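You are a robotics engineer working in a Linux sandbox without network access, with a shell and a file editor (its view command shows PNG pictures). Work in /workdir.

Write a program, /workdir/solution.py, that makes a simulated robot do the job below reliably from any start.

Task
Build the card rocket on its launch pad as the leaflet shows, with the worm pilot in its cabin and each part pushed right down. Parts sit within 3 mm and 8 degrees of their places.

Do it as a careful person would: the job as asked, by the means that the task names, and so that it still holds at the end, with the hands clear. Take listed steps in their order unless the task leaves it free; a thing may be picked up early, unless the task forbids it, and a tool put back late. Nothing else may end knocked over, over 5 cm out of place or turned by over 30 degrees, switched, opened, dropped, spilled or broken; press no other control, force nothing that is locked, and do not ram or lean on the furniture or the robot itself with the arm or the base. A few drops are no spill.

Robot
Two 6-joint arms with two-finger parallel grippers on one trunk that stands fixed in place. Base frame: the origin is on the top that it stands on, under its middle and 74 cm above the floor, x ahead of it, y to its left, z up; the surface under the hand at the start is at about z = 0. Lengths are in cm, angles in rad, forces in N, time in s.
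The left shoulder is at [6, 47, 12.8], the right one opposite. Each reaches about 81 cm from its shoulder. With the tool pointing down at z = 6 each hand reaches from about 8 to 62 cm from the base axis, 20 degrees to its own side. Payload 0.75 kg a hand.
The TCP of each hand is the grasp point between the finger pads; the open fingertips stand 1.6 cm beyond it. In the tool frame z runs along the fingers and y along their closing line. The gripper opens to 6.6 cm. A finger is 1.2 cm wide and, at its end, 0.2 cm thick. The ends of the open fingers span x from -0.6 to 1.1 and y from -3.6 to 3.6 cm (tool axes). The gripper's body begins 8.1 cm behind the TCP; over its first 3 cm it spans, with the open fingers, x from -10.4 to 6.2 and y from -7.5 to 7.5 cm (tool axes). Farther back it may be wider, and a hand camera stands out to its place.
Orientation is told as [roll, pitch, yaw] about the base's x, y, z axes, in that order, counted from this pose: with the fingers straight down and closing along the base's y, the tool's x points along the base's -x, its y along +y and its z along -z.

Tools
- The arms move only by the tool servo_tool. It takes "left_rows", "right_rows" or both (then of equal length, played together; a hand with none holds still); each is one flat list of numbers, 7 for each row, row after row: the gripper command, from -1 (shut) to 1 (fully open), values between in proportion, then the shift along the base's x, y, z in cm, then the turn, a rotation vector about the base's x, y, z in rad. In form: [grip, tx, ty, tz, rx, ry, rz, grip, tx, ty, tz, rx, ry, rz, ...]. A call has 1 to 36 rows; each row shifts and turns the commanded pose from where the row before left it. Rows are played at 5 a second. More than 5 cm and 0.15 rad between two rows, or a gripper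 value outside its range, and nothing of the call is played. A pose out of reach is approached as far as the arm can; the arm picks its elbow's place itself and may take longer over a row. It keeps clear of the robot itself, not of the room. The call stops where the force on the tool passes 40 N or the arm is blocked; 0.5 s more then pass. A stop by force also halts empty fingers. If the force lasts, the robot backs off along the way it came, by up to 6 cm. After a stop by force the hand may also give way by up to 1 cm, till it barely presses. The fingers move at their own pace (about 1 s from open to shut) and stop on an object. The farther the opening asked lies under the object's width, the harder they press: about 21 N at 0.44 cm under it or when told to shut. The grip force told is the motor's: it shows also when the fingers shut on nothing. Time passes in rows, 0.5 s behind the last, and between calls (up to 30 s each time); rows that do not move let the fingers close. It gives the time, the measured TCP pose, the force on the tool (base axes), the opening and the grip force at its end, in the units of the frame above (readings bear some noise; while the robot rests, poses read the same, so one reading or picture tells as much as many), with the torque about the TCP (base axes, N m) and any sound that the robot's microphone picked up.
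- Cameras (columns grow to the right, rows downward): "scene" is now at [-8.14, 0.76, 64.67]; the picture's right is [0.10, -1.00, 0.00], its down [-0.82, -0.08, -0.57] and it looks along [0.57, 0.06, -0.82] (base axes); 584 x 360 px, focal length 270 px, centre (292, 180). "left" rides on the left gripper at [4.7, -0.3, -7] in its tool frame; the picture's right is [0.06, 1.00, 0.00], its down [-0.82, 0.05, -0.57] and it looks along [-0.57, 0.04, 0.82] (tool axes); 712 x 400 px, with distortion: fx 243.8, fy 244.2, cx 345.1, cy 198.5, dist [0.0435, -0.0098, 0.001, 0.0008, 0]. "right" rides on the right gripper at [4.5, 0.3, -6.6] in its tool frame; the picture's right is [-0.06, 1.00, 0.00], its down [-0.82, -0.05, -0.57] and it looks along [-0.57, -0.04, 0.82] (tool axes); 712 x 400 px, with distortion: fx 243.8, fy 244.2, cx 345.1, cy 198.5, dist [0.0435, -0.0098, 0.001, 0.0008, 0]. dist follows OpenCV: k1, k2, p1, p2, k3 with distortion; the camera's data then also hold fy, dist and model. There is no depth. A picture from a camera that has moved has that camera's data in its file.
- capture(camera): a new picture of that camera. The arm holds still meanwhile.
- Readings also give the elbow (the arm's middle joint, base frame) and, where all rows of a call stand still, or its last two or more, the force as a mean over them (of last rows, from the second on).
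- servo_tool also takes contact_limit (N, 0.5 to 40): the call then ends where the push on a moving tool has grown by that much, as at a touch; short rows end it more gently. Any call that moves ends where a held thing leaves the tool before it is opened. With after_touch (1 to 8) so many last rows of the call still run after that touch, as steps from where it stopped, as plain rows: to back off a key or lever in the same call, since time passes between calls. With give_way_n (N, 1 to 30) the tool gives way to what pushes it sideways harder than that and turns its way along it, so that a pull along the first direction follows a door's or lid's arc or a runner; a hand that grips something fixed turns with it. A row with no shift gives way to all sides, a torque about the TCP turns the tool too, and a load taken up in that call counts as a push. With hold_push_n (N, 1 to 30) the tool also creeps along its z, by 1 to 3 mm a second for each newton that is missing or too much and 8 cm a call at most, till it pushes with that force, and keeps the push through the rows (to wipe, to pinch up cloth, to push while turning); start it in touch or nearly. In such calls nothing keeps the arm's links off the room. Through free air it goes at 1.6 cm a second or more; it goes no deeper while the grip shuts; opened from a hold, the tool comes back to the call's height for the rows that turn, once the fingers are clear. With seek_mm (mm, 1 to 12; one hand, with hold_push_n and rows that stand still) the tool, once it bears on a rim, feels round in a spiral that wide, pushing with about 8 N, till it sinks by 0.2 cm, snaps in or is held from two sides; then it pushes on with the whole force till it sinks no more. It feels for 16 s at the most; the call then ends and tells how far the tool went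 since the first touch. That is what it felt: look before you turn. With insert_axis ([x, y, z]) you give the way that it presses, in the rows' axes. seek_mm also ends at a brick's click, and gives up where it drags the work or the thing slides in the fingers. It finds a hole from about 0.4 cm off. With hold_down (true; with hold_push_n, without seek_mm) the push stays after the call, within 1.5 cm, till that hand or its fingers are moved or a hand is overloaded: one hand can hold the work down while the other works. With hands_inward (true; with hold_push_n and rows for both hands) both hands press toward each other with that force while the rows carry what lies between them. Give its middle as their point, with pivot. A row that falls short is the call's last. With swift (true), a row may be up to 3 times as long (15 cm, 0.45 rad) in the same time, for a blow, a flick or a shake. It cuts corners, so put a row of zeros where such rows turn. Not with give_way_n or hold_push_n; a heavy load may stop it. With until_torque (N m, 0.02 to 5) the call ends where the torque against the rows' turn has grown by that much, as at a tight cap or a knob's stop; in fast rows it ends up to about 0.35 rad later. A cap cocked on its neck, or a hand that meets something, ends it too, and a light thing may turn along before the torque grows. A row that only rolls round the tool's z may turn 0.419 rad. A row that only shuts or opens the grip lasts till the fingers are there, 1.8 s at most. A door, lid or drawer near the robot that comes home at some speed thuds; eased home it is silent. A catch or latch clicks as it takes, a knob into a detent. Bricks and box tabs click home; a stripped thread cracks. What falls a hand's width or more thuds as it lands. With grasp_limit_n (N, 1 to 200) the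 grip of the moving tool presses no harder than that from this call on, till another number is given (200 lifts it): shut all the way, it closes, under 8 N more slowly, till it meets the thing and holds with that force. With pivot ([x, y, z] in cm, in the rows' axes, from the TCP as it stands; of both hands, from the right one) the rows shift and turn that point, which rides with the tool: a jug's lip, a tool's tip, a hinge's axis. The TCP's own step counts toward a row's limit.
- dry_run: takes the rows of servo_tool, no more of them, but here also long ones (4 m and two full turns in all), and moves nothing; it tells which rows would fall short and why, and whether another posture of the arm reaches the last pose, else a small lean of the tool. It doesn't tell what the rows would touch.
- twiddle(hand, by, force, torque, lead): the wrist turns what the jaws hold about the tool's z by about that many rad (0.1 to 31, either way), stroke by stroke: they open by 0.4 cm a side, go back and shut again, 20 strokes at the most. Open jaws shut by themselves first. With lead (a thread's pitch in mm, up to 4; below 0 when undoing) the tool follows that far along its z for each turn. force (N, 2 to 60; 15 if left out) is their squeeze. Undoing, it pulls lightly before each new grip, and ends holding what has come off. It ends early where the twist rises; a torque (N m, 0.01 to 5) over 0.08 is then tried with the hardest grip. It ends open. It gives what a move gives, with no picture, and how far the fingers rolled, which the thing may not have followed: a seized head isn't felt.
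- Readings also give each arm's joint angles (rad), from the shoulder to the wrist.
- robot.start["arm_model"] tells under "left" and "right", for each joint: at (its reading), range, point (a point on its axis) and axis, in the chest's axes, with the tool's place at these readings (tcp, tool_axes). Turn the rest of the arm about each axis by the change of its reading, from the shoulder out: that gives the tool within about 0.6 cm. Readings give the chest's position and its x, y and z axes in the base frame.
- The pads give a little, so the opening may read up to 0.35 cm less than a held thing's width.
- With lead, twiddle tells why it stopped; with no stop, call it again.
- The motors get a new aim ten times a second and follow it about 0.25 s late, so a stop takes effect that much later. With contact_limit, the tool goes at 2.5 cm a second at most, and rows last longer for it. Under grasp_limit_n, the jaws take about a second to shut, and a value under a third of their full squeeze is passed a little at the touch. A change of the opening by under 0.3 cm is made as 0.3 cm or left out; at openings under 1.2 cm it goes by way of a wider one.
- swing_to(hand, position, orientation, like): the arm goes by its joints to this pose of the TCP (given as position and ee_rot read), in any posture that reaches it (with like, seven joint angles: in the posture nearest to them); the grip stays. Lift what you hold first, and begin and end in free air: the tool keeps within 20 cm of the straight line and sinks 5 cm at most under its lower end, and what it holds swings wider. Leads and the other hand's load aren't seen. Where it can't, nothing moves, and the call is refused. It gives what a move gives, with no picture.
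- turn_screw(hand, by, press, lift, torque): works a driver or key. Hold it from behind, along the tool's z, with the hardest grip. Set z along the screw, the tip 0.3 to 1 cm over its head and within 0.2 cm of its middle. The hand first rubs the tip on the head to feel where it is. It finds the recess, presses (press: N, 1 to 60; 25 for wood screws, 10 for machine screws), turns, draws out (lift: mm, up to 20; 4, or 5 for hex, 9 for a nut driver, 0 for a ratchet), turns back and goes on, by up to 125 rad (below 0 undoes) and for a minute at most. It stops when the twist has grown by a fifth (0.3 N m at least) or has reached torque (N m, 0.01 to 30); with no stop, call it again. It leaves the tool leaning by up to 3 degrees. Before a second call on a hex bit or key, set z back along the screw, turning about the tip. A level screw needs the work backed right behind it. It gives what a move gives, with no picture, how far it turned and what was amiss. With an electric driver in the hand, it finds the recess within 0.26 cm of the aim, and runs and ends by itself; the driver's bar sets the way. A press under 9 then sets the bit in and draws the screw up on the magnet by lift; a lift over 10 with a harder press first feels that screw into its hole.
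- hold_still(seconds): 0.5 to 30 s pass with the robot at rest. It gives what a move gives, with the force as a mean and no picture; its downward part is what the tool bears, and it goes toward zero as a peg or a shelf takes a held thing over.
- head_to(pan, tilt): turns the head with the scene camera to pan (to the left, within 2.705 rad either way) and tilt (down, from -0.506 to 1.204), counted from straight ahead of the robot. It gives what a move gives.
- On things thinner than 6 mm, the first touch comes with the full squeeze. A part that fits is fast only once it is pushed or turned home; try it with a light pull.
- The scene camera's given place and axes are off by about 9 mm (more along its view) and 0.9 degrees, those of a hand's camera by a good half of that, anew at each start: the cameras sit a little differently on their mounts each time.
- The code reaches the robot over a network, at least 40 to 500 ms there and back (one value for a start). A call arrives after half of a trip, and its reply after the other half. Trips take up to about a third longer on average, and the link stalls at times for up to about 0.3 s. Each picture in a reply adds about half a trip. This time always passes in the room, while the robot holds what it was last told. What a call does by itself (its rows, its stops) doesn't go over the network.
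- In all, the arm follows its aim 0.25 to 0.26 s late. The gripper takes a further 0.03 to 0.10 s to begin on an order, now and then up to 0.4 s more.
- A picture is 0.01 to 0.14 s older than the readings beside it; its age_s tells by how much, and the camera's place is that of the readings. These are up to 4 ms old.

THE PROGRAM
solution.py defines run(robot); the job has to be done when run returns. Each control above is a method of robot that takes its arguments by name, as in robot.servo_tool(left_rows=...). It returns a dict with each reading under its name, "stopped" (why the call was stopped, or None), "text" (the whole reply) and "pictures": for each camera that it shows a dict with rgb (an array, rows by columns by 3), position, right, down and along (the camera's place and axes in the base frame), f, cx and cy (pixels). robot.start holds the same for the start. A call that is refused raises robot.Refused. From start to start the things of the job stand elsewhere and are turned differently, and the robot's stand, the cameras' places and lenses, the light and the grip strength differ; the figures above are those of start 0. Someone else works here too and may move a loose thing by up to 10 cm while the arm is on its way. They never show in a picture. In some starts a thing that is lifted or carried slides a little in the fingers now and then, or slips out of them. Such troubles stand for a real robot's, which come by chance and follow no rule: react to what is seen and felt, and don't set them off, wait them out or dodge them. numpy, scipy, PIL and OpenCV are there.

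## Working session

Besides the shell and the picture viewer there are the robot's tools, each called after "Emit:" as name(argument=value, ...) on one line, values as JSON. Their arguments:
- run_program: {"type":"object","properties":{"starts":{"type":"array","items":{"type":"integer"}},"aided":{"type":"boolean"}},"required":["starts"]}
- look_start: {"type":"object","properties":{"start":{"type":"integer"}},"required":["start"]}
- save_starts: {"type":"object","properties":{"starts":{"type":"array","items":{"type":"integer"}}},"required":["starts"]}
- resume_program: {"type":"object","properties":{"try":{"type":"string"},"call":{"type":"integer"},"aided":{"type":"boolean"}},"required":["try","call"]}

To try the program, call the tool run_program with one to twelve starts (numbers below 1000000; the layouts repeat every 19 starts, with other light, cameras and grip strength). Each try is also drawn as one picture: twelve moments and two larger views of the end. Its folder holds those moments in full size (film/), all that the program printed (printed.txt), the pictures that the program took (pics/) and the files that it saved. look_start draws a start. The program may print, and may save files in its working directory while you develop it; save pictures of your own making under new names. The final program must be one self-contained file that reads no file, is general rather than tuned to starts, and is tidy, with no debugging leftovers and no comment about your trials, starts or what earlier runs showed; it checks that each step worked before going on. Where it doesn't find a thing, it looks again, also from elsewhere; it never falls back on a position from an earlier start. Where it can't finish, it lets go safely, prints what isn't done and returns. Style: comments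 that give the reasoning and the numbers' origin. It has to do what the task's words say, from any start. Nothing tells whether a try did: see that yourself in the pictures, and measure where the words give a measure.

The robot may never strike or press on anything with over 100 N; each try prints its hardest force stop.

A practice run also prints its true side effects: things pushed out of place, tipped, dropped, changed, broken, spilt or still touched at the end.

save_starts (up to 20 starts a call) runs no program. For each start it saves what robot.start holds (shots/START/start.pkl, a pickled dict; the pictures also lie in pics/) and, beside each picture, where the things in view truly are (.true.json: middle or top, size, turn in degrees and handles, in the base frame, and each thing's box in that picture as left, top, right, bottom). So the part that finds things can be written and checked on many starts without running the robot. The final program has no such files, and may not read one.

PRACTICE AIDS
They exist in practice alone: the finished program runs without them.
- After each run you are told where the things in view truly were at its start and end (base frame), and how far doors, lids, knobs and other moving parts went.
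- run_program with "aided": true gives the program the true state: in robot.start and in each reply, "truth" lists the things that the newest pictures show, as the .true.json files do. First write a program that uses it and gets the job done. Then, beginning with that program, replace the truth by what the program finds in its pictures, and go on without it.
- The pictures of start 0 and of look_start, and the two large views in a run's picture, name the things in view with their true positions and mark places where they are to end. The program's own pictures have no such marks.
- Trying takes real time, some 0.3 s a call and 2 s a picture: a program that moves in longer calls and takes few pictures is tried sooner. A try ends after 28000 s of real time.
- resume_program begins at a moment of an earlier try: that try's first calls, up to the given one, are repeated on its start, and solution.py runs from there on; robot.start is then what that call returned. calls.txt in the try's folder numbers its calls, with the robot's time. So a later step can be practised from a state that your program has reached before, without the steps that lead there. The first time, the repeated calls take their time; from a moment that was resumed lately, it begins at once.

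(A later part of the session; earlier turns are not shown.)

```bash
cd /workdir/dev; cat p4_view.py p5_arm.py
```

```text
# ---------------------------------------------------------------- pictures

FIXED = np.zeros(6)


def loose(shift, tilt, yaw=None, rise=None):
    """How far (standard deviations) a fit may shift and turn something in its own axes."""
    return np.array([shift, shift, shift if rise is None else rise,
                     tilt, tilt, tilt if yaw is None else yaw], float)


class Body:
    """A shape at a pose. A fit may move it by `spread`, and moves it along with its carrier."""

    def __init__(self, shape, T, spread=FIXED, carrier=None):
        self.shape, self.pose, self.spread, self.carrier = shape, T, spread, carrier


class View(Body):
    """One picture with its lens, its camera's pose and each paint's likeness."""

    def __init__(self, picture, white=None):
        axes = np.column_stack([picture[k] for k in ("right", "down", "along")])
        super().__init__(None, pose(Rotation.from_matrix(axes).as_matrix(), picture["position"]))
        self.fingers = []               # (shape, pose in the camera) of what rides with it
        self.rgb = np.asarray(picture["rgb"], np.float32)
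        self.focal = np.array([picture["f"], picture.get("fy", picture["f"])], float)
        # The lens data count from the picture's corner, the arrays from the first pixel's middle.
        self.centre = np.array([picture["cx"], picture["cy"]], float) - 0.5
        self.dist = np.array(picture.get("dist", np.zeros(5)), float)
        self.size = np.array(self.rgb.shape[1::-1])
        self.white = self.find_white() if white is None else white
        self.likeness = paint_likeness(cv2.GaussianBlur(self.rgb, (0, 0), 0.7) / self.white)

    def find_white(self):
        """The camera's colour cast, from the table, wall and paper, which are bright and grey."""
        pixels = self.rgb[::3, ::3].reshape(-1, 3)
        top = pixels.max(1)
        pale = (top > 90) & (top < 245) & (pixels.min(1) > 0.65 * top)
        pale &= pixels[:, 0] > 0.9 * pixels[:, 1]
        if pale.sum() < 100:
            return np.ones(3, np.float32)
        return np.median(pixels[pale] / pixels[pale, 1:2], axis=0)

    def project(self, points):
        depth = np.maximum(points[..., 2], 1e-3)
        x, y = points[..., 0] / depth, points[..., 1] / depth
        k1, k2, p1, p2, k3 = self.dist
        r2 = np.minimum(x * x + y * y, 3.5)     # the lens formula folds back beyond the corners
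        gain = 1 + r2 * (k1 + r2 * (k2 + r2 * k3))
        return np.stack([x * gain + 2 * p1 * x * y + p2 * (r2 + 2 * x * x),
                         y * gain + 2 * p2 * x * y + p1 * (r2 + 2 * y * y)],
                        -1) * self.focal + self.centre

    def rays(self, pixels):
        flat = ((np.asarray(pixels, float) - self.centre) / self.focal).reshape(-1, 1, 2)
        flat = cv2.undistortPoints(flat, np.eye(3), self.dist).reshape(-1, 2)
        return np.column_stack([flat, np.ones(len(flat))])

    def holds(self, pixels, margin=3):
        return ((pixels > margin) & (pixels < self.size - 1 - margin)).all(-1)

    def colours(self, pixels):
        return cv2.remap(self.rgb, pixels.astype(np.float32), None, cv2.INTER_CUBIC,
                         borderMode=cv2.BORDER_REPLICATE)

    def suits(self, own, other, pixels):
        """How well pixels suit one side of an edge between two paints."""
        column, row = np.moveaxis(np.clip(np.rint(pixels), 0, self.size - 1).astype(int), -1, 0)
        return np.where(own == NONE, 1 - OWN_COLOUR[other] * self.likeness[other, row, column],
                        self.likeness[own, row, column])


def cast(bodies, rays):
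    """Depth and paint of the first face on each ray. Bodies: (shape, pose in the camera)."""
    depth, paint = np.full(len(rays), np.inf), np.full(len(rays), NONE)
    for shape, T in bodies:
        a, b, c = np.moveaxis(apply(T, shape.triangles), 1, 0)
        ab = np.cross(a, b)
        volume = (ab * c).sum(1)
        front = np.flatnonzero(volume < 0)
        a, b, c = a[front], b[front], c[front]
        u, v, w = rays @ ab[front].T, rays @ np.cross(b, c).T, rays @ np.cross(c, a).T
        ray, face = np.nonzero((u < 0) & (v < 0) & (w < 0))
        hit = volume[front[face]] / (u[ray, face] + v[ray, face] + w[ray, face])
        order = np.argsort(-hit)
        order = order[hit[order] < depth[ray[order]]]
        depth[ray[order]] = hit[order]
        paint[ray[order]] = shape.triangle_paints[front[face[order]]]
    return depth, paint


class Outline:
    """Points along the edges of one body that a view should show, with the paints beside them."""

    def __init__(self, view, shape, T, bodies, spacing=3.0):
        lines, paints = shape.lines(inverse(T)[:3, 3])
        ends = apply(T, lines)
        pixels = np.minimum(np.linalg.norm(np.diff(view.project(ends), axis=1)[:, 0], axis=1), 600)
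        total = np.r_[0, np.cumsum(pixels + 1e-6)]
        steps = np.arange(spacing / 2, total[-1], spacing)
        line = np.searchsorted(total, steps) - 1
        share = ((steps - total[line]) / (pixels[line] + 1e-6))[:, None]
        points = lines[line, 0] * (1 - share) + lines[line, 1] * share
        seen = apply(T, points)
        at = view.project(seen)
        along = unit(view.project(seen + 0.01 * unit(ends[line, 1] - ends[line, 0])) - at)
        across = np.column_stack([-along[:, 1], along[:, 0]])
        paints = paints[line]
        keep = np.flatnonzero(view.holds(at) & (seen[:, 2] > 1))
        if len(keep):
            rays = [seen[keep] / seen[keep, 2:]] + [
                view.rays(at[keep] + step * across[keep]) for step in (-1.8, 1.8)]
            depth, paint = cast(bodies, np.concatenate(rays))
            beside = paint.reshape(3, -1)[1:].T
            paints[keep] = np.where(paints[keep] < 0, beside, paints[keep])
            shown = depth[:len(keep)] > seen[keep, 2] - 0.08
            if FINGER not in shape.triangle_paints:
                shown &= (beside != FINGER).all(1)
            keep = keep[shown & (paints[keep] != NONE).any(1)]
        self.view, self.points, self.at = view, points[keep], at[keep]
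        self.along, self.across, self.paints = along[keep], across[keep], paints[keep]
        self.crease = self.paints[:, 0] == self.paints[:, 1]

    def strength(self, offsets):
        """How sharp and how well coloured an edge lies at offsets across each point.

        The offsets are half a pixel apart; the outermost four on each side get no answer.
        """
        spots = self.at[:, None] + offsets[:, None] * self.across[:, None]
        colours = sum(self.view.colours(spots + step * self.along[:, None])
                      for step in (-1.2, 0, 1.2)) / 3
        slope = np.linalg.norm(colours[:, 6:-2] - colours[:, 2:-6]
                               + colours[:, 5:-3] - colours[:, 3:-5], axis=2) / 3
        left, right = self.paints[:, :1], self.paints[:, 1:]
        return slope, (self.view.suits(left, right, spots[:, :-8])
                       * self.view.suits(right, left, spots[:, 8:]))

    def match(self, reach):
        """Find each point's edge within reach (pixels): its offset and a weight from 0 to 1."""
        self.offset, self.weight = np.zeros((2, len(self.at)))
        if not len(self.at):
            return
        offsets = np.arange(-reach - 2.5, reach + 2.6, 0.5)
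        slope, suits = self.strength(offsets)
        before, here, after = slope[:, :-2], slope[:, 1:-1], slope[:, 2:]
        offsets = offsets[5:-5]
        # Picture grain makes slopes of about 2 grey levels a pixel, true edges of 5 to 50.
        merit = ((here >= before) & (here > after)) * suits[:, 1:-1] * here ** 2 / (here ** 2 + 25)
        best = (np.arange(len(merit)),
                (merit * here ** 0.3 / (1 + (1.5 * offsets / reach) ** 2)).argmax(1))
        bend = np.minimum(before[best] - 2 * here[best] + after[best], -1e-6)
        self.offset = offsets[best[1]] + np.clip(0.25 * (before - after)[best] / bend, -0.25, 0.25)
        self.weight = merit[best] * np.where(self.crease, 0.5 * (reach <= 3), 1.0)

    def errors(self, T):
        moved = self.view.project(apply(T, self.points)) - self.at
        return (moved * self.across).sum(1) - self.offset


class Fit:
    """Least-squares fit of bodies and cameras, so that the bodies' edges fall on the pictures'.

    Edges are sought within each of the reaches (pixels) in turn. `hiding` only covers things.
    """

    def __init__(self, views, bodies, hiding=(), reaches=(8, 5, 3, 2, 2), spacing=3.0):
        self.movable = [thing for thing in [*views, *bodies] if thing.spread.any()]
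        self.spread = np.concatenate([thing.spread for thing in self.movable] + [[]])
        self.pairs = list(itertools.product(views, bodies))
        self.x = np.zeros(len(self.spread))     # in units of the spread
        for reach in reaches:
            self.outlines = []
            for view in views:
                seen = [(body.shape, self.in_view(view, body, self.x))
                        for body in [*bodies, *hiding]]
                self.outlines += [Outline(view, *own, seen + view.fingers, spacing)
                                  for own in seen[:len(bodies)]]
            for outline in self.outlines:
                outline.match(reach)
            if self.movable:
                self.improve(reach)

    def improve(self, reach):
        weight = np.concatenate([outline.weight for outline in self.outlines])
        error = self.errors(self.x)
        slopes = np.column_stack([(self.errors(self.x + step) - error) * 1e3 if spread
                                  else 0 * error for step, spread
                                  in zip(1e-3 * np.eye(len(self.x)), self.spread)])
        step = np.zeros(len(self.x))
        for tolerance in np.geomspace(reach, max(reach / 4, 0.5), 6):
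            # Neighbouring points err together, so each counts as if it were a pixel out.
            w = weight / (1 + ((error + slopes @ step) / tolerance) ** 2) ** 2
            w = w / max(1, reach / 3) ** 2
            self.normal = slopes.T @ (w[:, None] * slopes) + np.eye(len(step))
            step = -np.linalg.solve(self.normal, slopes.T @ (w * error) + self.x)
        self.x = self.x + step

    def pose(self, thing, x=None):
        x = self.x if x is None else x
        T = thing.pose
        if thing in self.movable:
            T = T @ nudge((x * self.spread)[6 * self.movable.index(thing):])
        if thing.carrier:
            T = self.pose(thing.carrier, x) @ inverse(thing.carrier.pose) @ T
        return T

    def in_view(self, view, body, x):
        return inverse(self.pose(view, x)) @ self.pose(body, x)

    def errors(self, x):
        return np.concatenate([outline.errors(self.in_view(*pair, x))
                               for outline, pair in zip(self.outlines, self.pairs)])

    def hits(self, body, view=None):
        """For each point of a body's outline, whether an edge lies where the fit puts it."""
        return np.concatenate([
            ((outline.weight > 0.2) & (np.abs(outline.errors(self.in_view(*pair, self.x))) < 1))[
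                ~outline.crease]
            for outline, pair in zip(self.outlines, self.pairs)
            if pair[1] is body and view in (None, pair[0])])

    def found(self, body, view=None):
        """The share of a body's outline that was found; a dozen points are too few to tell."""
        hits = self.hits(body, view)
        return hits.sum() / max(len(hits), 16)


def slide_over(view, shape, T, hiding, reach):
    """Slide a body across the view by up to `reach` (cm): its best pose and merit (0 to 1)."""
    to_camera = inverse(view.pose)
    T = to_camera @ T
    bodies = [(shape, T)] + [(body.shape, to_camera @ body.pose) for body in hiding]
    middle = apply(T, shape.points.mean(0))
    scale = view.focal[0] / max(middle[2], 1)   # pixels to the cm
    stride = max(1, round(reach * scale / 10))
    outline = Outline(view, shape, T, bodies + view.fingers, spacing=2.0 + stride)
    use = ~outline.crease
    if use.sum() < 8:
        return view.pose @ T, 0.0
    at, across, paints = outline.at[use], outline.across[use], outline.paints[use]
    steps = stride * np.arange(-10, 11)
    shifts = np.stack(np.meshgrid(steps, steps), -1).reshape(-1, 2)
    sides = [at[:, None] + shifts + k * (1 + 0.7 * stride) * across[:, None] for k in (-1, 1)]
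    contrast = ((view.colours(sides[0]) - view.colours(sides[1])) ** 2).sum(2)
    merit = contrast / (contrast + 15 ** 2)
    for k in (0, 1):
        merit = merit * view.suits(paints[:, k, None], paints[:, 1 - k, None], sides[k])
    merit = merit.mean(0)
    ray = view.rays(view.project(middle) + shifts[merit.argmax()])[0]
    return view.pose @ shifted(T, unit(ray) * length(middle) - middle), float(merit.max())


# ---------------------------------------------------------------- arms

DOWN = np.diag([-1.0, 1.0, -1.0])       # tool axes at roll = pitch = yaw = 0
JOINTS = [0, 1, 3, 4, 5, 6]             # the third of the seven readings is a dummy
FULL_OPENING = 6.6
PINCH = np.array([0.25, 0.0, 1.2])      # the fingers toe in, so they bear here, near their tips
# Friction keeps each joint this far behind its command: half the slack measured on reversing it.
TRAIL = np.array([0.003, 0.019, 0.007, 0.004, 0.003, 0.004])


class Trouble(Exception):
    """A step did not work."""


def tool_pose(at, yaw, lean, roll=0.0):
    """The tool pointing down, leant so that the fingers reach out along the yaw."""
    return pose(turn(yaw * Z) @ turn(-lean * Y) @ turn(roll * X) @ DOWN, at)


def between(A, B, share):
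    g = gap(A, B) * share
    return pose(turn(g[3:]) @ A[:3, :3], A[:3, 3] + g[:3])


def box_points(low, high, step):
    """Points on the faces of a box, at most `step` apart."""
    axes = [np.linspace(a, b, math.ceil((b - a) / step) + 1) for a, b in zip(low, high)]
    points = np.array(list(itertools.product(*axes)))
    return points[((points == low) | (points == high)).any(1)]


def finger_points():
    corners = np.array([[(x, y, z) for x in (x0, (x0 + x1) / 2, x1) for y in (y0, y1)]
                        for z, x0, x1, y0, y1 in WHOLE_FINGER])
    return np.concatenate([np.linspace(a, b, 6).reshape(-1, 3)
                           for a, b in zip(corners, corners[1:])])


HAND_POINTS = np.concatenate([box_points(*box, 2.6) for box in HAND_BOXES])
FINGER_POINTS = finger_points()


def hand_points(opening):
    finger = FINGER_POINTS + opening / 2 * Y
    return np.concatenate([finger, finger * [1, -1, 1], HAND_POINTS])


class Arm:
    """One arm. Its `joints` and poses are true ones: the readings plus calibrated offsets."""

    def __init__(self, robot, side):
        self.robot, self.side = robot, side
        start = robot.start
        model = start["arm_model"][side]
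        chest = pose(np.array(start["chest axes"]).T, start["chest position"])
        self.rest = np.array(model["at"])[JOINTS]
        self.limits = np.array(model["range"])[JOINTS]
        self.axes = unit(np.array(model["axis"])[JOINTS]) @ chest[:3, :3].T
        self.points = apply(chest, np.array(model["point"])[JOINTS])
        self.rest_tool = chest @ pose(
            Rotation.from_matrix(np.array(model["tool_axes"]).T).as_matrix(), model["tcp"])
        self.shoulder = self.points[1]
        self.wrist = apply(inverse(self.rest_tool), self.points[4])     # in tool axes
        self.offsets, self.mount_error = np.zeros(6), np.zeros(6)
        self.lag = np.zeros(6)          # command minus reading
        self.grip = 1.0
        self.load = None                # the part that it holds, and that part's pose in the tool
        self.attempts = 0               # to put this load in its place
        self.hear(start)
        self.first_view = View(start["pictures"][side])
        self.given_mount = inverse(self.chain(self.read)[0]) @ self.first_view.pose
        # High up beside the board it is out of the head camera's and the other arm's way.
        aside = self.shoulder * [1, 0.7, 0] + [22, 0, 24]
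        self.parked = self.posture(tool_pose(aside, self.azimuth(aside), 0.1))

    def links(self, joints):
        """The tool's pose, each joint's axis and a point on each axis."""
        R, shift, axes, points = np.eye(3), np.zeros(3), [], []
        for axis, point, angle in zip(self.axes, self.points, joints - self.rest):
            axes.append(R @ axis)
            points.append(R @ point + shift)
            R = R @ turn(axis * angle)
            shift = points[-1] - R @ point
        return pose(R, shift) @ self.rest_tool, np.array(axes), np.array(points)

    def chain(self, joints):
        """The tool's pose, and the matrix that turns joint steps into its shift and turn."""
        T, axes, points = self.links(joints)
        return T, np.vstack([np.cross(axes, T[:3, 3] - points).T, axes.T])

    def solve(self, T, joints):
        """The joint angles near the given ones that put the tool at T, or None."""
        for _ in range(25):
            here, slopes = self.chain(joints)
            miss = gap(here, T)
            if length(miss[:3]) < 1e-3 and length(miss[3:]) < 1e-4:
                return joints
            step = np.linalg.lstsq(slopes, miss, rcond=None)[0]
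            joints = joints + step * min(1, 0.5 / np.abs(step).max())
        return None

    def azimuth(self, point):
        return heading(point - self.shoulder)

    def stretch(self, T):
        """Shoulder to wrist; the arm is straight at 60.6."""
        return length(apply(T, self.wrist) - self.shoulder)

    def posture(self, T, near=None):
        """Joint angles for a pose, well within reach and the joints' ranges, or None."""
        if not 16 < self.stretch(T) < 58.5:
            return None
        seed = near
        if near is None:
            swung = wrap(self.azimuth(apply(T, self.wrist)) - self.azimuth(self.points[4]))
            seed = np.array([self.rest[0] + swung * self.axes[0, 2], 0.0, 1.5, 0.0, 1.4, 0.0])
            seed[5] = -gap(self.chain(seed)[0], T)[3:] @ T[:3, 2]
        joints = self.solve(T, seed)
        if joints is None:
            return None
        if near is None:
            if joints[4] < 0:
                joints = joints * [1, 1, 1, 1, -1, 1] + [0, 0, 0, math.pi, 0, math.pi]
            joints = wrap(joints)
        return joints if self.leeway(joints) > 0 else None

    def leeway(self, joints):
        """How far a posture is from the stops and from where control is lost.

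        That is at a straight elbow, with the wrist's two rolls in line, or the wrist over the waist.
        """
        inside = np.minimum(joints - self.limits[:, 0], self.limits[:, 1] - joints).min()
        outward = length((self.links(joints)[2][4] - self.shoulder)[:2])
        return min(inside - 0.1, joints[2] - 0.5, joints[4] - 0.25, (outward - 10) / 30)

    def room(self, joints, points, solids):
        """How far the forearm, and points that ride with the tool, stay from solids."""
        T, _, hinges = self.links(joints)
        return min(clearance(apply(T, points), solids),
                   clearance(np.linspace(hinges[2], hinges[4], 7), solids) - LIMB)

    def solids(self, joints=None):
        T, _, hinges = self.links(self.joints if joints is None else joints)
        forearm = hinges[4] - hinges[2]
        return hand_solids(T) + [box(pose(turn(swing(Z, forearm)), hinges[2]),
                                     [-LIMB, -LIMB, 0], [LIMB, LIMB, length(forearm)])]

    def hear(self, reply):
        def reading(name):
            return np.array(reply[f"{self.side}_{name}"], float)
        T = pose(Rotation.from_euler("xyz", reading("ee_rot")).as_matrix() @ DOWN,
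                 reading("position"))
        # Angles read in steps of 0.1 degree (0.0005 rad rms), the position in steps of 0.1 mm.
        joints = reading("joint angles")[JOINTS]
        here, slopes = self.chain(joints)
        sureness = np.repeat([0.1, 1.0], 3)
        self.read = joints + np.linalg.lstsq(
            np.vstack([slopes * sureness[:, None], np.eye(6)]),
            np.r_[gap(here, T) * sureness, np.zeros(6)], rcond=None)[0]
        self.opening, self.force = float(reading("opening")), reading("wrist_force")

    @property
    def joints(self):
        return self.read + self.offsets

    @property
    def tool(self):
        return self.chain(self.joints)[0]

    @property
    def mount(self):
        return self.given_mount @ nudge(self.mount_error)

    def fingers(self, T, shapes=FINGERS):
        return [(shape, T @ pose(at=side * self.opening / 2 * Y))
                for shape, side in zip(shapes, (1, -1))]

    def look(self):
        """A picture from the hand's camera, with the readings and the tool's pose that go with it."""
        view = View(self.robot.capture(camera=self.side)["pictures"][self.side],
                    self.first_view.white)
        view.read = self.solve(view.pose @ inverse(self.given_mount), self.read)
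        view.tool = self.chain(view.read + self.offsets)[0]
        view.pose = view.tool @ self.mount
        view.fingers = self.fingers(inverse(self.mount))
        return view

    def play(self, commands, **options):
        """Send the command through true joint positions."""
        commands = [q - self.offsets for q in commands]
        poses = [self.chain(q)[0] for q in [self.read + self.lag] + commands]
        rows = []
        for A, B in zip(poses, poses[1:]):
            step = gap(A, B)
            count = math.ceil(max(length(step[:3]) / 4.9, length(step[3:]) / 0.148, 1))
            rows += [[float(self.grip)] + (step / count).tolist()] * count
        for first in range(0, len(rows), 36):
            flat = [value for row in rows[first:first + 36] for value in row]
            reply = self.robot.servo_tool(**{f"{self.side}_rows": flat}, **options)
            self.hear(reply)
            if reply["stopped"] or "out of reach" in reply["text"]:
                self.lag = np.zeros(6)  # the robot has taken its command back to where it is
                raise Trouble(f"the {self.side} arm stopped: {reply['stopped'] or 'out of reach'}")
        self.lag = commands[-1] - self.read

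    def follow(self, path):
        """Go through joint positions, leading each joint by its trail."""
        self.lag = lead = np.clip(self.lag, -TRAIL, TRAIL)
        commands = []
        for before, q in zip([self.joints] + path, path):
            step = q - before
            lead = lead + (np.sign(step) * TRAIL - lead) * np.minimum(np.abs(step) / 0.001, 1)
            commands.append(q + lead)
        self.play(commands)
        self.lag = lead                 # what it misses by beyond that is sag, and stays

    def sweep(self, stops):
        """Joint positions on straight lines between stops, about 3 cm of the tool's way apart."""
        path = []
        for a, b in zip(stops, stops[1:]):
            count = math.ceil(max(np.abs((b - a) / [0.06, 0.06, 0.08, 0.12, 0.12, 0.13]).max(), 1))
            path += list(np.linspace(a, b, count + 1)[1:]) + [b]    # a pause keeps the corner
        return path[:-1]

    def move(self, goal, pace=1.5):
        """Take the tool along a straight line, by `pace` cm a row."""
        start, path = self.tool, [self.joints]
        step = gap(start, goal)
        count = math.ceil(max(length(step[:3]) / pace, length(step[3:]) / 0.08, 1))
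        for k in range(1, count + 1):
            path.append(self.solve(between(start, goal, k / count), path[-1]))
            if path[-1] is None:
                raise Trouble(f"the {self.side} arm cannot reach that far")
        self.follow(path[1:])

    def steer(self, shifts, turns=0 * Z, point=PINCH):
        """Shift the command itself, and turn it about a point. Sideways the tool follows to 0.5 mm."""
        T, slopes = self.chain(self.joints)
        shifts, turns = np.atleast_2d(shifts, turns)
        steps = np.hstack([shifts - np.cross(turns, T[:3, :3] @ point), turns])
        self.play(list(self.joints + self.lag + np.linalg.solve(slopes, steps.T).T))

    def miss(self, goal, point):
        return apply(goal, point) - apply(self.tool, point)

    def settle(self, goal, within, point=PINCH):
        """Bring a point of the tool down on its goal, never up: the shoulder has 2 cm of slack."""
        self.move(shifted(goal, np.clip(-self.miss(goal, point)[2], 0.25, 0.8) * Z), 0.6)
        for _ in range(10):
            miss = self.miss(goal, point)
            miss[2] = np.clip(miss[2], -0.3, 0)
            if length(miss * [1, 1, 0.4]) < within:
                break
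            self.steer(miss)
        LOG('settled', self.miss(goal, point), gap(self.tool, goal)[3:])

    def wiggle(self, along, across, twist):
        """Once round a small ellipse, twisting to and fro, so that what has caught slips in."""
        angles = np.linspace(0, 2 * math.pi, 13)[:, None]
        self.steer(np.vstack([np.sin(angles) * along + np.cos(angles) * across, 0 * Z]),
                   np.vstack([np.sin(2 * angles) * twist * Z, 0 * Z]))

    def push_down(self, goal, point, guided, wiggle=None, firm=3):
        """Go down till a goal is reached or `firm` steps have been blocked, then ease off.

        Below the height `guided` the work itself leads the tool, so it is hardly steered.
        """
        blocks, easy, miss = 0, self.lag, self.miss(goal, point)
        wiggles = [wiggle] * 2 if wiggle else []
        for _ in range(40):
            # A push of 10 N bends the wrist by 2 degrees, which would wedge a tube. Tilts under
            # 0.012 are left alone, as the joints move in steps of half that.
            tilt = gap(self.tool, goal)[3:] * [1, 1, 0]
            self.steer((1.0 if -miss[2] > guided else 0.3) * miss * [1, 1, 0] - 0.3 * Z,
                       0.7 * tilt * (length(tilt) > 0.012), point)
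            before, miss = miss, self.miss(goal, point)
            # The joints stick for some steps in free air too, but then the force reads under
            # 5 N. Each step against something solid adds about 3 N.
            force, sank = self.force[2], miss[2] - before[2] > 0.08
            blocked = force >= (9 if sank else 5)
            blocks = blocks + 1 if blocked else 0 if sank else blocks
            if force < 5:
                easy = self.lag
            LOG('push', blocks, miss, gap(self.tool, goal)[3:], self.force)
            if miss[2] > (-0.15 if blocks else 0.2) or blocks >= firm or force > 5 + 3.5 * firm:
                break
            if blocked and wiggles:
                self.wiggle(*wiggles.pop())
                LOG('push', 9, self.miss(goal, point), gap(self.tool, goal)[3:], self.force)
        self.play([self.joints + easy])

    def set_opening(self, width, **options):
        self.grip = np.clip(2 * width / FULL_OPENING - 1, -1, 1)
        self.play([self.joints + self.lag] * 3, **options)
```

Emit:
run_program(starts=[42,46,56,40], aided=true)

```text
start 42: the program ran to its end; ended at 695 s after 437 calls; force stops 0; side effects: none; picture: runs/022_start42/film.png
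truly, at the start (base frame, cm): launch pad middle [34.1, -7.6, 2.4], turned -91.0 degrees; fin card middle [20.8, 0.7, 3.6], turned -91.0 degrees; fin card middle [20.5, -15.3, 3.6], turned -91.0 degrees; slit tube middle [9.5, 7.5, 2.4], turned -2.0 degrees; cabin deck middle [37.9, -26.0, 2.7], turned 176.0 degrees; worm pilot middle [22.9, -28.7, 3.4], turned 7.0 degrees; cabin tube middle [35.5, 10.1, 4.1], turned 126.0 degrees; nose cone middle [24.6, -23.1, 4.2], turned 5.0 degrees; rocket project board middle [41.6, -7.8, 1.2], turned -91.0 degrees; rocket leaflet middle [57.5, -8.2, 14.2], turned -91.0 degrees
truly, at the end (base frame, cm): launch pad middle [34.2, -7.6, 2.4], turned -91.0 degrees; fin card middle [34.2, -7.6, 5.4], turned -91.0 degrees; fin card middle [34.2, -7.6, 5.4], turned 179.0 degrees; slit tube middle [34.2, -7.6, 8.4], turned -91.0 degrees; cabin deck middle [34.2, -7.7, 12.3], turned -153.0 degrees; worm pilot middle [34.2, -7.7, 15.5], turned -91.0 degrees; cabin tube middle [34.2, -7.7, 16.2], turned 89.0 degrees; nose cone middle [34.2, -7.7, 21.5], turned 34.0 degrees; blue tape gun middle [26.3, 62.7, 2.9], turned 5.0 degrees; rocket project board middle [41.7, -7.8, 1.2], turned -91.0 degrees; rocket leaflet middle [57.5, -8.2, 14.2], turned -91.0 degrees
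The rocket is built.

start 46: the program ran to its end; ended at 656 s after 477 calls; force stops 0; side effects: none; picture: runs/022_start46/film.png
truly, at the start (base frame, cm): launch pad middle [26.0, -1.2, 2.4], turned -92.0 degrees; fin card middle [12.8, 7.3, 3.6], turned -92.0 degrees; fin card middle [12.3, -8.7, 3.6], turned -92.0 degrees; slit tube middle [31.8, 13.6, 4.5], turned 74.0 degrees; cabin deck middle [34.0, -19.8, 2.7], turned 102.0 degrees; worm pilot middle [16.7, -26.4, 1.1], turned -11.0 degrees; cabin tube middle [26.5, 24.0, 3.7], turned 51.0 degrees; nose cone middle [17.2, -16.6, 4.2], turned -153.0 degrees; rocket leaflet middle [49.4, -2.0, 14.2], turned -92.0 degrees; rocket project board middle [33.5, -1.4, 1.2], turned -92.0 degrees
truly, at the end (base frame, cm): launch pad middle [26.0, -1.2, 2.4], turned -92.0 degrees; fin card middle [26.0, -1.2, 5.4], turned -92.0 degrees; fin card middle [26.0, -1.2, 5.4], turned 178.0 degrees; slit tube middle [26.0, -1.2, 8.4], turned 88.0 degrees; cabin deck middle [26.0, -1.2, 12.3], turned 133.0 degrees; worm pilot middle [25.9, -1.2, 15.5], turned -93.0 degrees; cabin tube middle [26.0, -1.2, 16.2], turned -3.0 degrees; nose cone middle [26.0, -1.3, 21.5], turned 177.0 degrees; rocket project board middle [33.5, -1.4, 1.2], turned -92.0 degrees; rocket leaflet middle [49.4, -2.0, 14.2], turned -92.0 degrees; blue tape gun middle [21.4, 67.7, 2.9], turned 5.0 degrees
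The rocket is built.

start 56: the program ran to its end; ended at 685 s after 448 calls; force stops 0; side effects: none; picture: runs/022_start56/film.png
truly, at the start (base frame, cm): launch pad middle [33.7, -2.5, 2.4], turned -90.0 degrees; fin card middle [20.2, 5.5, 3.6], turned -90.0 degrees; fin card middle [20.2, -10.5, 3.6], turned -90.0 degrees; slit tube middle [33.0, 25.1, 3.6], turned 13.0 degrees; cabin deck middle [30.6, -26.7, 2.3], turned 173.0 degrees; worm pilot middle [25.7, -19.5, 3.4], turned -90.0 degrees; cabin tube middle [27.5, 13.5, 4.1], turned 54.0 degrees; nose cone middle [21.5, -32.4, 2.0], turned -119.0 degrees; rocket project board middle [41.2, -2.5, 1.2], turned -90.0 degrees; rocket leaflet middle [57.1, -2.5, 14.2], turned -90.0 degrees
truly, at the end (base frame, cm): launch pad middle [33.7, -2.5, 2.4], turned -90.0 degrees; fin card middle [33.7, -2.5, 5.4], turned -90.0 degrees; slit tube middle [33.8, -2.5, 8.4], turned 0.0 degrees; cabin deck middle [33.8, -2.5, 12.3], turned -137.0 degrees; worm pilot middle [33.8, -2.4, 15.5], turned -90.0 degrees; cabin tube middle [33.8, -2.5, 16.2], turned 89.0 degrees; nose cone middle [33.8, -2.5, 21.5], turned -104.0 degrees; rocket project board middle [41.2, -2.5, 1.2], turned -90.0 degrees; blue tape gun middle [26.4, 67.7, 2.9], turned 5.0 degrees; rocket leaflet middle [57.1, -2.5, 14.2], turned -90.0 degrees
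Setback: the cabin deck is no longer where it was.
The rocket is built.

start 40: the program ran to its end; ended at 573 s after 437 calls; force stops 0; side effects: none; picture: runs/022_start40/film.png
truly, at the start (base frame, cm): launch pad middle [38.7, -2.5, 2.4], turned -90.0 degrees; fin card middle [25.2, 5.5, 3.6], turned -90.0 degrees; fin card middle [25.2, -10.5, 3.6], turned -90.0 degrees; slit tube middle [32.5, 25.0, 3.6], turned 55.0 degrees; cabin deck middle [25.6, -26.6, 2.3], turned -163.0 degrees; worm pilot middle [32.4, -21.0, 3.4], turned 100.0 degrees; cabin tube middle [41.9, 14.9, 4.1], turned -101.0 degrees; nose cone middle [38.6, -23.8, 4.2], turned 101.0 degrees; rocket project board middle [46.2, -2.5, 1.2], turned -90.0 degrees; rocket leaflet middle [62.1, -2.5, 14.2], turned -90.0 degrees
truly, at the end (base frame, cm): launch pad middle [38.7, -2.5, 2.4], turned -90.0 degrees; fin card middle [38.7, -2.5, 5.4], turned -90.0 degrees; fin card middle [38.7, -2.4, 5.4], turned 180.0 degrees; slit tube middle [38.7, -2.4, 8.4], turned 0.0 degrees; cabin deck middle [38.7, -2.5, 12.3], turned -42.0 degrees; worm pilot middle [38.7, -2.5, 15.5], turned -92.0 degrees; cabin tube middle [38.7, -2.5, 16.2], turned -91.0 degrees; nose cone middle [38.7, -2.5, 21.5], turned 106.0 degrees; blue tape gun middle [31.3, 67.7, 2.9], turned 5.0 degrees; rocket project board middle [46.2, -2.5, 1.2], turned -90.0 degrees
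The rocket is built.
```

```bash
cd /workdir/dev; cat p6_room.py p7_see.py
```

```text
# ---------------------------------------------------------------- the room

LIMB = 4.0      # half the forearm's thickness, with its motors
WALL = -58.0    # the wall on the right stands at y = -60 or beyond; the elbow is 2 cm thicker


def box(T, low, high):
    """A solid: the pose of its middle, its half sizes, and whether it is round about its z."""
    low, high = np.array(low, float), np.array(high, float)
    return T @ pose(at=(low + high) / 2), (high - low) / 2, False


def hand_solids(tool):
    open_fingers = [([-2.5, -6.5, -8], [2.5, 6.5, -2]), ([-1.5, -5, -2], [1.5, 5, 1.6])]
    return [box(tool, *corners) for corners in HAND_BOXES + open_fingers]


def clearance(points, solids):
    """The least distance from points to solids (below zero inside them)."""
    least = np.inf
    for T, half, is_round in solids:
        p = np.abs((points - T[:3, 3]) @ T[:3, :3])
        beyond = (np.column_stack([np.hypot(p[:, 0], p[:, 1]), p[:, 2]]) - half[1:] if is_round
                  else p - half)
        outside = np.sqrt((np.maximum(beyond, 0) ** 2).sum(1))
        least = min(least, (outside + np.minimum(beyond.max(1), 0)).min())
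    return least


class Room:
    """What is known of the table, and moving the arms without touching any of it."""

    def __init__(self, robot):
        self.robot = robot
        self.arms = [Arm(robot, side) for side in ("left", "right")]
        self.board = None               # the pose of the board: its mat, racks and leaflet
        self.pad, self.parts = make_pad(), make_parts()
        self.built = []                 # the parts that sit on the pad

    def other(self, arm):
        return self.arms[arm is self.arms[0]]

    def holder(self, thing):
        return next((arm for arm in self.arms if arm.load and arm.load[0] is thing), None)

    def things(self, without=()):
        """The pad and the parts, as far as they are known and not in a hand."""
        return [thing for thing in [self.pad] + self.parts
                if thing.pose is not None and not self.holder(thing) and thing not in without]

    def ground(self):
        solids = [box(pose(), [-200, -200, -10], [200, 200, 0])]
        if self.board is not None:
            solids.append(box(self.board, np.r_[-MAT_HALF, 0], np.r_[MAT_HALF, MAT_TOP]))
        return solids

    def fixtures(self):
        """The wall, the leaflet, the racks, and the robot's pole and bases with its own margin."""
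        solids = [box(pose(), [-200, -200, 0], [200, WALL, 200]),
                  (pose(at=[-2, 0, 30]), np.array([6.0, 6.0, 30.0]), True)]
        solids += [(pose(at=arm.shoulder * [1, 1, 0]), np.array([9.5, 9.5, 19.0]), True)
                   for arm in self.arms]
        if self.board is not None:
            solids += [box(self.board @ LEAFLET, [0, -21, 0], [8, 21, 29.7])]
            solids += [box(self.board @ T, [-0.85, -5.5, 0], [0.85, 5.5, 2.3]) for T in RACKS]
        return solids

    def obstacles(self, without=()):
        return self.fixtures() + [thing.solid() for thing in self.things(without)]

    def floor(self, points, under=None):
        """The height of what a thing at these places stands on."""
        height = MAT_TOP * (np.abs(apply(inverse(self.board), points)[..., :2]) < MAT_HALF).all(-1)
        if under is not self.pad and self.pad.pose is not None:
            on_pad = np.abs(apply(inverse(self.pad.pose), points)[..., :2]) < self.pad.half[:2]
            height = np.where(on_pad.all(-1), MAT_TOP + PAD_HEIGHT, height)
        return height

    def room_for(self, arm, more=()):
        """A function that tells how much room the arm and its load have in a posture."""
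        points = hand_points(arm.opening)
        if arm.load:
            part, held = arm.load
            points = np.concatenate([points, apply(held, part.plain.points[::3])])
        solids = self.ground() + self.obstacles() + self.other(arm).solids() + list(more)
        return lambda joints: arm.room(joints, points, solids)

    def route(self, arm, goal):
        """Joint positions on a free way to a posture, or None."""
        room, start = self.room_for(arm), arm.joints
        ends = [(arm.chain(q)[0][:3, 3], room(q)) for q in (start, goal)]

        def free(joints):
            # Two centimetres cover the sag and the corners cut; near tight ends less must do.
            at = arm.chain(joints)[0][:3, 3]
            needed = min([2.0] + [had - 0.2 + 0.2 * length(at - end) for end, had in ends])
            return arm.leeway(joints) > min(arm.leeway(start), 0) and room(joints) > needed
        # The straight way first, then ever wider detours, most of them upward.
        chance = np.random.default_rng(0)
        for size in np.linspace(0, 1, 300):
            detours = size * chance.normal([0, -0.3, -0.25, 0, 0, 0], [0.3, 0.3, 0.4, 0, 0.2, 0],
                                           (2, 6))
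            stops = [start + detours[0], goal + detours[1]] if size else []
            if all(map(free, stops)):
                path = arm.sweep([start] + stops + [goal])
                if all(map(free, path[:-1])):
                    return path
        return None

    def go(self, arm, joints):
        path = None if joints is None else self.route(arm, joints)
        if path is None:
            raise Trouble(f"no free way for the {arm.side} arm")
        arm.follow(path)

    def park(self, arm):
        if np.abs(arm.parked - arm.joints).max() > 0.1:
            self.go(arm, arm.parked)

    def aim(self, arm, target, distance, yaw, lean, roll=0.0, margin=2.0, more=(), facing=None):
        """Point the arm's camera at a target, from as near the wished side as is free.

        With `facing`, it should look along that line, one way or the other. False if it cannot.
        """
        room = self.room_for(arm, more)
        in_the_way = self.obstacles() + self.other(arm).solids() + list(more)
        # The fingers leave the picture free up to 0.45 rad from the tool's z; aim at the middle.
        sight, options = np.array([-math.sin(0.25), 0, math.cos(0.25)]), []
        for farther, aside, tilt in itertools.product(
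                (0, 3, 7, 11), np.arange(-10, 11) * 0.2, np.arange(-5, 3) * 0.15):
            T = tool_pose([0, 0, 0], yaw + aside, min(lean + tilt, 1.0), roll)
            T = shifted(T, target - apply(T, arm.mount[:3, 3] + (distance + farther) * sight))
            cost = length([farther / 12, aside, tilt / 0.6])
            if facing is not None:
                cost += 5 * max(0.65 - abs(facing @ T[:3, :3] @ sight), 0)
            options.append((cost, T))
        for _, T in sorted(options, key=first):
            joints = arm.posture(T)
            line = target - np.arange(6, distance, 1.5)[:, None] * (T[:3, :3] @ sight)
            if joints is not None and clearance(line, in_the_way) > 1 and room(joints) > margin:
                path = self.route(arm, joints)
                if path:
                    arm.follow(path)
                    return True
        return False


# ---------------------------------------------------------------- finding things

SEEN = 0.6                      # the share of its outline that shows that a thing is there
AGREEMENT = loose(0.2, 0.007)   # of two camera poses, after the calibration


class Survey(Room):
    """Calibrates the arms and cameras on the pad, and finds the things."""

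    def __init__(self, robot):
        super().__init__(robot)
        self.head_error = pose()        # the head camera's true pose in its given one

    def look_round(self):
        for arm in self.arms:
            self.park(arm)
        view = View(self.robot.capture(camera="scene")["pictures"]["scene"])
        view.pose = view.pose @ self.head_error
        return view

    def overviews(self):
        """Pictures of the table: the head's, then the hands', which see behind things."""
        yield self.look_round()
        for (x, y), arm in itertools.product([(0, 5), (-8, 25), (-28, 18)], self.arms):
            spot = apply(self.board, [x, math.copysign(y, arm.shoulder[1]), 0])
            self.park(self.other(arm))
            if self.aim(arm, spot, 28, arm.azimuth(spot), 0.4, margin=4):
                yield arm.look()

    def bodies(self, without=()):
        """All that is known and can hide something."""
        return [Body(FITTINGS, self.board)] + [Body(thing.plain, thing.pose)
                                               for thing in self.things(without)]

    def find_board(self, view):
        """The mat is the largest green patch. The leaflet hides its far edge."""
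        green = cv2.morphologyEx((view.likeness[MAT] > 0.5).astype(np.uint8), cv2.MORPH_CLOSE,
                                 np.ones((3, 3)))
        count, labels, stats, _ = cv2.connectedComponentsWithStats(green)
        if count < 2:
            raise Trouble("the board is not in sight")
        pixels = np.argwhere(labels == 1 + stats[1:, cv2.CC_STAT_AREA].argmax())[:, ::-1]
        rays, eye = view.rays(pixels) @ view.pose[:3, :3].T, view.pose[:3, 3]
        points = eye + rays * (MAT_TOP - eye[2]) / rays[:, 2:]
        yaw = wrap(math.radians(cv2.minAreaRect(points[:, :2].astype(np.float32))[2]), math.pi / 2)
        low, high = np.percentile(points @ turn(yaw * Z), [0.5, 99.5], axis=0)
        T = pose(turn(yaw * Z)) @ pose(at=[low[0] + MAT_HALF[0], (low[1] + high[1]) / 2, 0])
        mat = Body(MAT_SHAPE, T, loose(2.0, 0, yaw=0.05, rise=0))
        fit = Fit([view], [mat], [Body(FITTINGS, T, carrier=mat)], reaches=(8, 6, 5, 4))
        self.board = fit.pose(mat)

    def likely_spots(self, thing, view):
        """The free places on the table where the view shows most of a thing's colour."""
        like = np.clip(5 * view.likeness[thing.paint] - 4, 0, 1)
        if thing.paint == WHITE:        # so is the table, but it is plain
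            grey = view.rgb.mean(2)
            like = like * np.clip(np.abs(grey - cv2.GaussianBlur(grey, (0, 0), 2)) / 12, 0, 1)
        grid = np.stack(np.meshgrid(np.arange(-10, 62.0), np.arange(-45, 46.0), 0), -1)[:, :, 0]
        grid[..., 2] = self.floor(grid, thing) + min(thing.half[2], 2.4)
        seen = apply(inverse(view.pose), grid)
        heat = cv2.remap(cv2.GaussianBlur(like, (0, 0), 1.5), view.project(seen).astype(np.float32),
                         None, cv2.INTER_LINEAR) * (seen[..., 2] > 5)
        # What is known already may have the same colour: the leaflet's drawings above all.
        lit = heat > 0.02
        known = [(body.shape, inverse(view.pose) @ body.pose) for body in self.bodies([thing])]
        depth, paint = cast(known + view.fingers, seen[lit] / seen[lit][:, 2:])
        heat[lit] *= (depth > seen[lit][:, 2]) & (paint != thing.paint)
        heat = cv2.GaussianBlur(heat, (0, 0), 0.5 * thing.half[0])
        peaks = (heat == cv2.dilate(heat, np.ones((7, 7)))) & (heat > max(0.03, 0.3 * heat.max()))
        return grid[peaks][np.argsort(-heat[peaks])][:6]

    def stood(self, thing, R, ray_from, ray_to):
        """The pose at which a thing so turned rests with its middle on a ray."""
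        rise = -((thing.plain.points - thing.middle) @ R[2]).min()
        centre = ray_to
        for _ in range(2):
            share = (self.floor(centre, thing) + rise - ray_from[2]) / (ray_to[2] - ray_from[2])
            centre = ray_from + share * (ray_to - ray_from)
        return pose(R, centre - R @ thing.middle)

    def refit(self, thing, T, views, reaches=(8, 5, 3, 2, 2)):
        """Fit a thing that rests near a pose: the share of its outline found, and its pose."""
        if thing is self.pad:
            spread = loose(1.0, 0, yaw=0.1, rise=0)
        else:
            spread = loose(0.5, 0.15, yaw=0 if thing.round else 0.1)
        body = Body(thing.plain, T, spread)
        fit = Fit(views, [body], self.bodies([thing]), reaches, spacing=2.0)
        share = min(fit.found(body, view) for view in views)
        for view in views:
            view.pose = fit.pose(view)
        return share, fit.pose(body)

    def search_at(self, thing, view, spot):
        """Try each way of resting near a spot: the share found and the pose of the best."""
        hiding, eye, tries = self.bodies([thing]), view.pose[:3, 3], []
        for R in thing.attitudes(heading(self.board[:, 0])):
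            T, merit = slide_over(view, thing.plain, self.stood(thing, R, eye, spot), hiding, 3)
            tries.append((merit, self.stood(thing, R, eye, apply(T, thing.middle))))
        reach = round(2 + 0.5 * view.focal[0] / length(spot - eye))     # half a centimetre
        # Far off, several ways look alike; upright is the likeliest.
        tries.sort(key=lambda entry: -entry[0] - 0.15 * (tilt_of(entry[1]) < 0.1))
        return max((self.refit(thing, T, [view], (reach, 3, 2, 2)) for _, T in tries[:5]),
                   key=lambda entry: entry[0] + 0.2 / reach * math.cos(tilt_of(entry[1])))

    def search(self, thing, view):
        """The poses at which a view may show a thing, the likeliest first."""
        taken = [other.solid() for other in self.things([thing]) if other not in self.built]
        leaflet = box(self.board @ LEAFLET, [-1, -21, -2], [30, 21, 40])
        finds = []
        for rank, spot in enumerate(self.likely_spots(thing, view)):
            share, T = self.search_at(thing, view, spot)
            LOG('  spot', thing.name, spot, share, apply(T, thing.middle))
            if share > SEEN - 0.1 and clearance(apply(T, [thing.middle]), taken + [leaflet]) > 0:
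                finds.append((share - 0.03 * rank, T))
        return [T for _, T in sorted(finds, key=first, reverse=True)]

    def gone(self, thing, view):
        if thing.pose is None:
            return True
        share, T = self.refit(thing, thing.pose, [view], (3, 2, 2))
        LOG('  there', thing.name, share, apply(T, thing.middle) - thing.centre)
        # The head camera places the pad to 2 mm, the small parts to 5 mm.
        limit = 0.5 if thing is self.pad else 1.0
        return share < SEEN or length(apply(T, thing.middle) - thing.centre) > limit

    def update(self, view):
        """See where the pad and the loose parts are now; somebody may have moved them."""
        if self.gone(self.pad, view):
            self.find_pad(view)
        lost = {part: part.pose for part in self.parts[len(self.built):]
                if not self.holder(part) and self.gone(part, view)}
        for part in lost:
            part.pose = None
        # The cabin comes last, as it is the likeliest to be mistaken. What shows nowhere may
        # just be hidden, so the arms go on keeping clear of its place.
        for part in sorted(lost, key=lambda part: part.paint == WHITE):
            part.pose = next(iter(self.search(part, view)), lost[part])

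    def move_pad(self, T):
        """The pad stands at a new place on the mat, and the rocket with it."""
        yaw = heading(T[:, 0])
        if self.pad.pose is not None:
            before = heading(self.pad.pose[:, 0])
            yaw = before + wrap(yaw - before, self.pad.period)
        T = pose(turn(yaw * Z), [T[0, 3], T[1, 3], MAT_TOP])
        for part in self.built:
            part.pose = T @ inverse(self.pad.pose) @ part.pose
        self.pad.pose = T

    def find_pad(self, head_view):
        for view in itertools.chain([head_view], self.overviews()):
            for T in self.search(self.pad, view):
                return self.move_pad(T)
        raise Trouble("the launch pad is not in sight")

    def fit_fingers(self, arm):
        """Where the camera sits on the hand, from the fingers: it is off by up to 2 cm."""
        view, fits = arm.first_view, []
        bodies = [Body(*finger) for finger in arm.fingers(pose(), FINGER_ENDS)]
        view.spread = loose(0.4, 0.01, rise=0.8)
        for along in (-1.6, -0.8, 0, 0.8, 1.6):
            view.pose = arm.given_mount @ pose(at=along * Z)
            fit = Fit([view], bodies, reaches=(16, 12, 8, 5, 3, 2))
            fits.append((np.mean([fit.found(body) for body in bodies]), fit.pose(view), fit.normal))
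        share, mount, normal = max(fits, key=first)
        LOG('fingers', arm.side, share, gap(pose(), inverse(arm.given_mount) @ mount))
        if share < 0.4:
            mount, normal = arm.given_mount, np.eye(6)
        return (gap(pose(), inverse(arm.given_mount) @ mount),
                np.linalg.cholesky(normal).T / view.spread)

    def sight_pad(self, view):
        """The pad's pose in a hand camera's view, or None."""
        hiding = self.bodies([self.pad])
        tries = [slide_over(view, self.pad.plain, turned(self.pad.pose, a * Z), hiding, 3)
                 for a in (-0.08, -0.04, 0, 0.04, 0.08)]
        body = Body(self.pad.plain, max(tries, key=lambda entry: entry[1])[0], loose(1.0, 0.05))
        fit = Fit([view], [body], hiding, reaches=(12, 8, 5, 3, 2, 2))
        LOG('sight', fit.found(body), len(fit.hits(body)), gap(self.pad.pose, fit.pose(body)))
        return inverse(view.pose) @ fit.pose(body) if fit.found(body) > SEEN else None

    def adjust(self, sightings, mounts):
        """Find the joint offsets, camera mounts and pad pose that explain the sightings best."""
        before = self.pad.pose

        def misses(x):
            for arm, values in zip(self.arms, x[3:].reshape(2, 12)):
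                arm.offsets, arm.mount_error = values[:6].copy(), values[6:].copy()
            self.pad.pose = before @ pose(turn(x[2] * Z), [x[0], x[1], 0])
            return np.array([gap(arm.chain(view.read + arm.offsets)[0] @ arm.mount @ seen,
                                 self.pad.pose) for arm, view, seen in sightings])

        def residuals(x):
            # Sightings repeat to about 0.7 mm and 0.004 rad; offsets are a few degrees at most.
            return np.concatenate(
                [(misses(x) / np.repeat([0.07, 0.004], 3)).ravel()]
                + [np.r_[arm.offsets / 0.04, 0.5 * sureness @ (arm.mount_error - mount)]
                   for arm, (mount, sureness) in zip(self.arms, mounts)])
        x = np.concatenate([np.zeros(3)] + [np.r_[a.offsets, a.mount_error] for a in self.arms])
        left = misses(least_squares(residuals, x, loss="soft_l1", x_scale="jac", max_nfev=12).x)
        # All else was placed by the head camera as the pad was, so it moves along.
        change = self.pad.pose @ inverse(before)
        self.board = change @ self.board
        for part in self.things([self.pad]):
            part.pose = change @ part.pose
        return left

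    def calibrate_arms(self, mounts):
        """The joints read off by fixed angles. Views of the pad from all round tell them."""
        sightings = []
        for arm in self.arms:
            for k, (distance, yaw, lean, roll) in enumerate([
                    (32, 0, 0.4, 0), (26, 0.7, 0.3, 0.25), (28, 0.3, 0.85, -0.1),
                    (22, -0.3, 0.7, 0.3), (24, -0.8, 0.3, -0.25), (21, 0, 0.1, 0),
                    (34, 0.1, 0.6, -0.35)]):
                top = apply(self.pad.pose, PAD_HEIGHT * Z)
                # Till the first views are in, the hand may be 5 cm from where it seems to be.
                if not self.aim(arm, top, distance, arm.azimuth(top) + yaw, lean, roll,
                                margin=max(6 - 2 * k, 3)):
                    continue
                view = arm.look()
                seen = self.sight_pad(view)
                if seen is not None:
                    sightings.append((arm, view, seen))
                    misses = self.adjust(sightings, mounts)
            self.park(arm)
            if sum(entry[0] is arm for entry in sightings) < 6:
                raise Trouble("the launch pad was not where it had been seen")
        LOG('calib', len(sightings), np.abs(misses).max(0), misses.std(0))
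        for arm in self.arms:
            LOG(arm.side, np.degrees(arm.offsets), arm.mount_error)
        if np.abs(misses[:, :3]).max() > 0.4:
            raise Trouble("the views of the launch pad do not agree")
        return sightings

    def calibrate_head(self, view):
        """Set the head camera right by the pad, which the hands have placed."""
        given = view.pose @ inverse(self.head_error)
        view.spread = loose(1.5, 0.02)
        pad, mat = Body(self.pad.plain, self.pad.pose), Body(MAT_SHAPE, self.board)
        mat.spread = loose(1.0, 0, yaw=0.03, rise=0)
        hiding = [Body(FITTINGS, self.board, carrier=mat)] + self.bodies([self.pad])[1:]
        fit = Fit([view], [pad, mat], hiding, reaches=(6, 4, 3, 2, 2), spacing=2.0)
        LOG('head', fit.found(pad), fit.found(mat), gap(given, fit.pose(view)))
        self.head_error, self.board = inverse(given) @ fit.pose(view), fit.pose(mat)

    def orient_pad(self, sightings):
        """As in the leaflet, the red card follows the grain (x) and the pilot faces us (y)."""
        side = np.r_[np.arange(-6.5, -1, 0.25), np.arange(1, 6.5, 0.25)]     # beside the slots
        grid = np.stack(np.meshgrid(side, side, PAD_HEIGHT), -1)[:, :, 0]
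        ripple = np.zeros(2)
        for _, view, seen in sightings:
            here, *beside = (view.colours(view.project(apply(seen, grid + step))).mean(2)
                             for step in (0 * X, 0.3 * X, 0.3 * Y))
            ripple += np.median(np.abs(np.array(beside) - here), axis=(1, 2))
        LOG('grain', ripple)
        T = turned(self.pad.pose, math.pi / 2 * (ripple[0] > ripple[1]) * Z)
        self.pad.pose = turned(T, math.pi * (T[0, 1] > 0) * Z)

    def prepare(self):
        """Find the board and the things on it, and calibrate both arms and all three cameras."""
        mounts = [self.fit_fingers(arm) for arm in self.arms]
        for arm, (mount, _) in zip(self.arms, mounts):
            arm.offsets, arm.mount_error = np.zeros(6), mount
        self.head_error, self.pad.pose = pose(), None
        view = self.look_round()
        self.find_board(view)
        self.update(view)
        pad_seen = self.pad.pose
        sightings = self.calibrate_arms(mounts)
        self.head_error = inverse(view.pose) @ self.pad.pose @ inverse(pad_seen) @ view.pose
        view = self.look_round()
        if self.gone(self.pad, view):
            raise Trouble("the launch pad was moved while the hands looked at it")
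        self.calibrate_head(view)
        self.orient_pad(sightings)

    def spin(self, part, T, views, hiding):
        """Turn a round part about its axis till its slits, windows or eyes are where they show."""
        paints = sorted([part.paint, WHITE if part.faced else ANY])

        def merit(angle):
            body = Body(part.shape, T @ pose(turn(angle * Z)))
            fit = Fit(views, [body], hiding, reaches=(2,), spacing=1.5)
            return sum((outline.weight[(np.sort(outline.paints) == paints).all(1)] - 0.2).sum()
                       for outline in fit.outlines)
        angles = np.arange(0, part.period, min(0.15, part.period / 16))
        merits = np.array([merit(angle) for angle in angles])
        LOG('spin', part.name, merits.max() - np.median(merits), merits.round().astype(int).tolist())
        return T @ pose(turn(angles[merits.argmax()] * Z))

    def inspect(self, part):
        """Look at a part closely from two sides. False if it is not where it was seen."""
        T, views, hiding = part.pose, [], self.bodies([part])
        arm = min(self.arms, key=lambda arm: length(arm.shoulder - part.centre))
        self.park(self.other(arm))
        arm.set_opening(FULL_OPENING)
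        # From the robot's side first, where the cards in their racks show their faces.
        side = math.copysign(1, arm.shoulder[1])
        for distance, yaw, lean in ((20, 0.8 * side, 0.5), (17, -0.4 * side * part.round, 0.3)):
            spot = apply(T, part.middle)
            if not self.aim(arm, spot, distance, arm.azimuth(spot) + yaw, lean):
                return False
            views.append(arm.look())
            if len(views) == 2:
                views[0].spread = AGREEMENT
                share, T = self.refit(part, T, views)
            else:
                # It most likely rests on the table; if not, it may be as it was last seen.
                T = slide_over(views[0], part.plain, T, hiding, 1.5)[0]
                share, T = max(self.search_at(part, views[0], spot), self.refit(part, T, views),
                               key=lambda entry: min(entry[0], 0.7))
            LOG('inspect', part.name, share, apply(T, part.middle), math.degrees(tilt_of(T)))
            if share < SEEN - 0.1:
                return False
        if part.marked:
            T = self.spin(part, T, views, hiding)
        # The pilot's face may have been turned away, so it gets a look from where it seems to be.
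        if part.faced and tilt_of(T) < 0.5 and self.aim(arm, spot, 14, heading(-T[:, 0]), 0.3):
            views[1].spread = AGREEMENT
            views.append(arm.look())
            T = self.spin(part, self.refit(part, T, views)[1], views, hiding)
        part.pose, part.views = T, views
        return True

    def whereabouts(self, part):
        """Poses at which a part may be: as last seen, as seen from elsewhere, or in its place."""
        if part.pose is not None:
            yield part.pose
        for view in self.overviews():
            part.pose = None
            yield from self.search(part, view)[:2]
        yield self.pad.pose @ part.seat

    def locate(self, part):
        """Find a part's exact pose."""
        for part.pose in self.whereabouts(part):
            if self.inspect(part):
                return
        part.pose = None
        raise Trouble(f"the {part.name} is not in sight")
```

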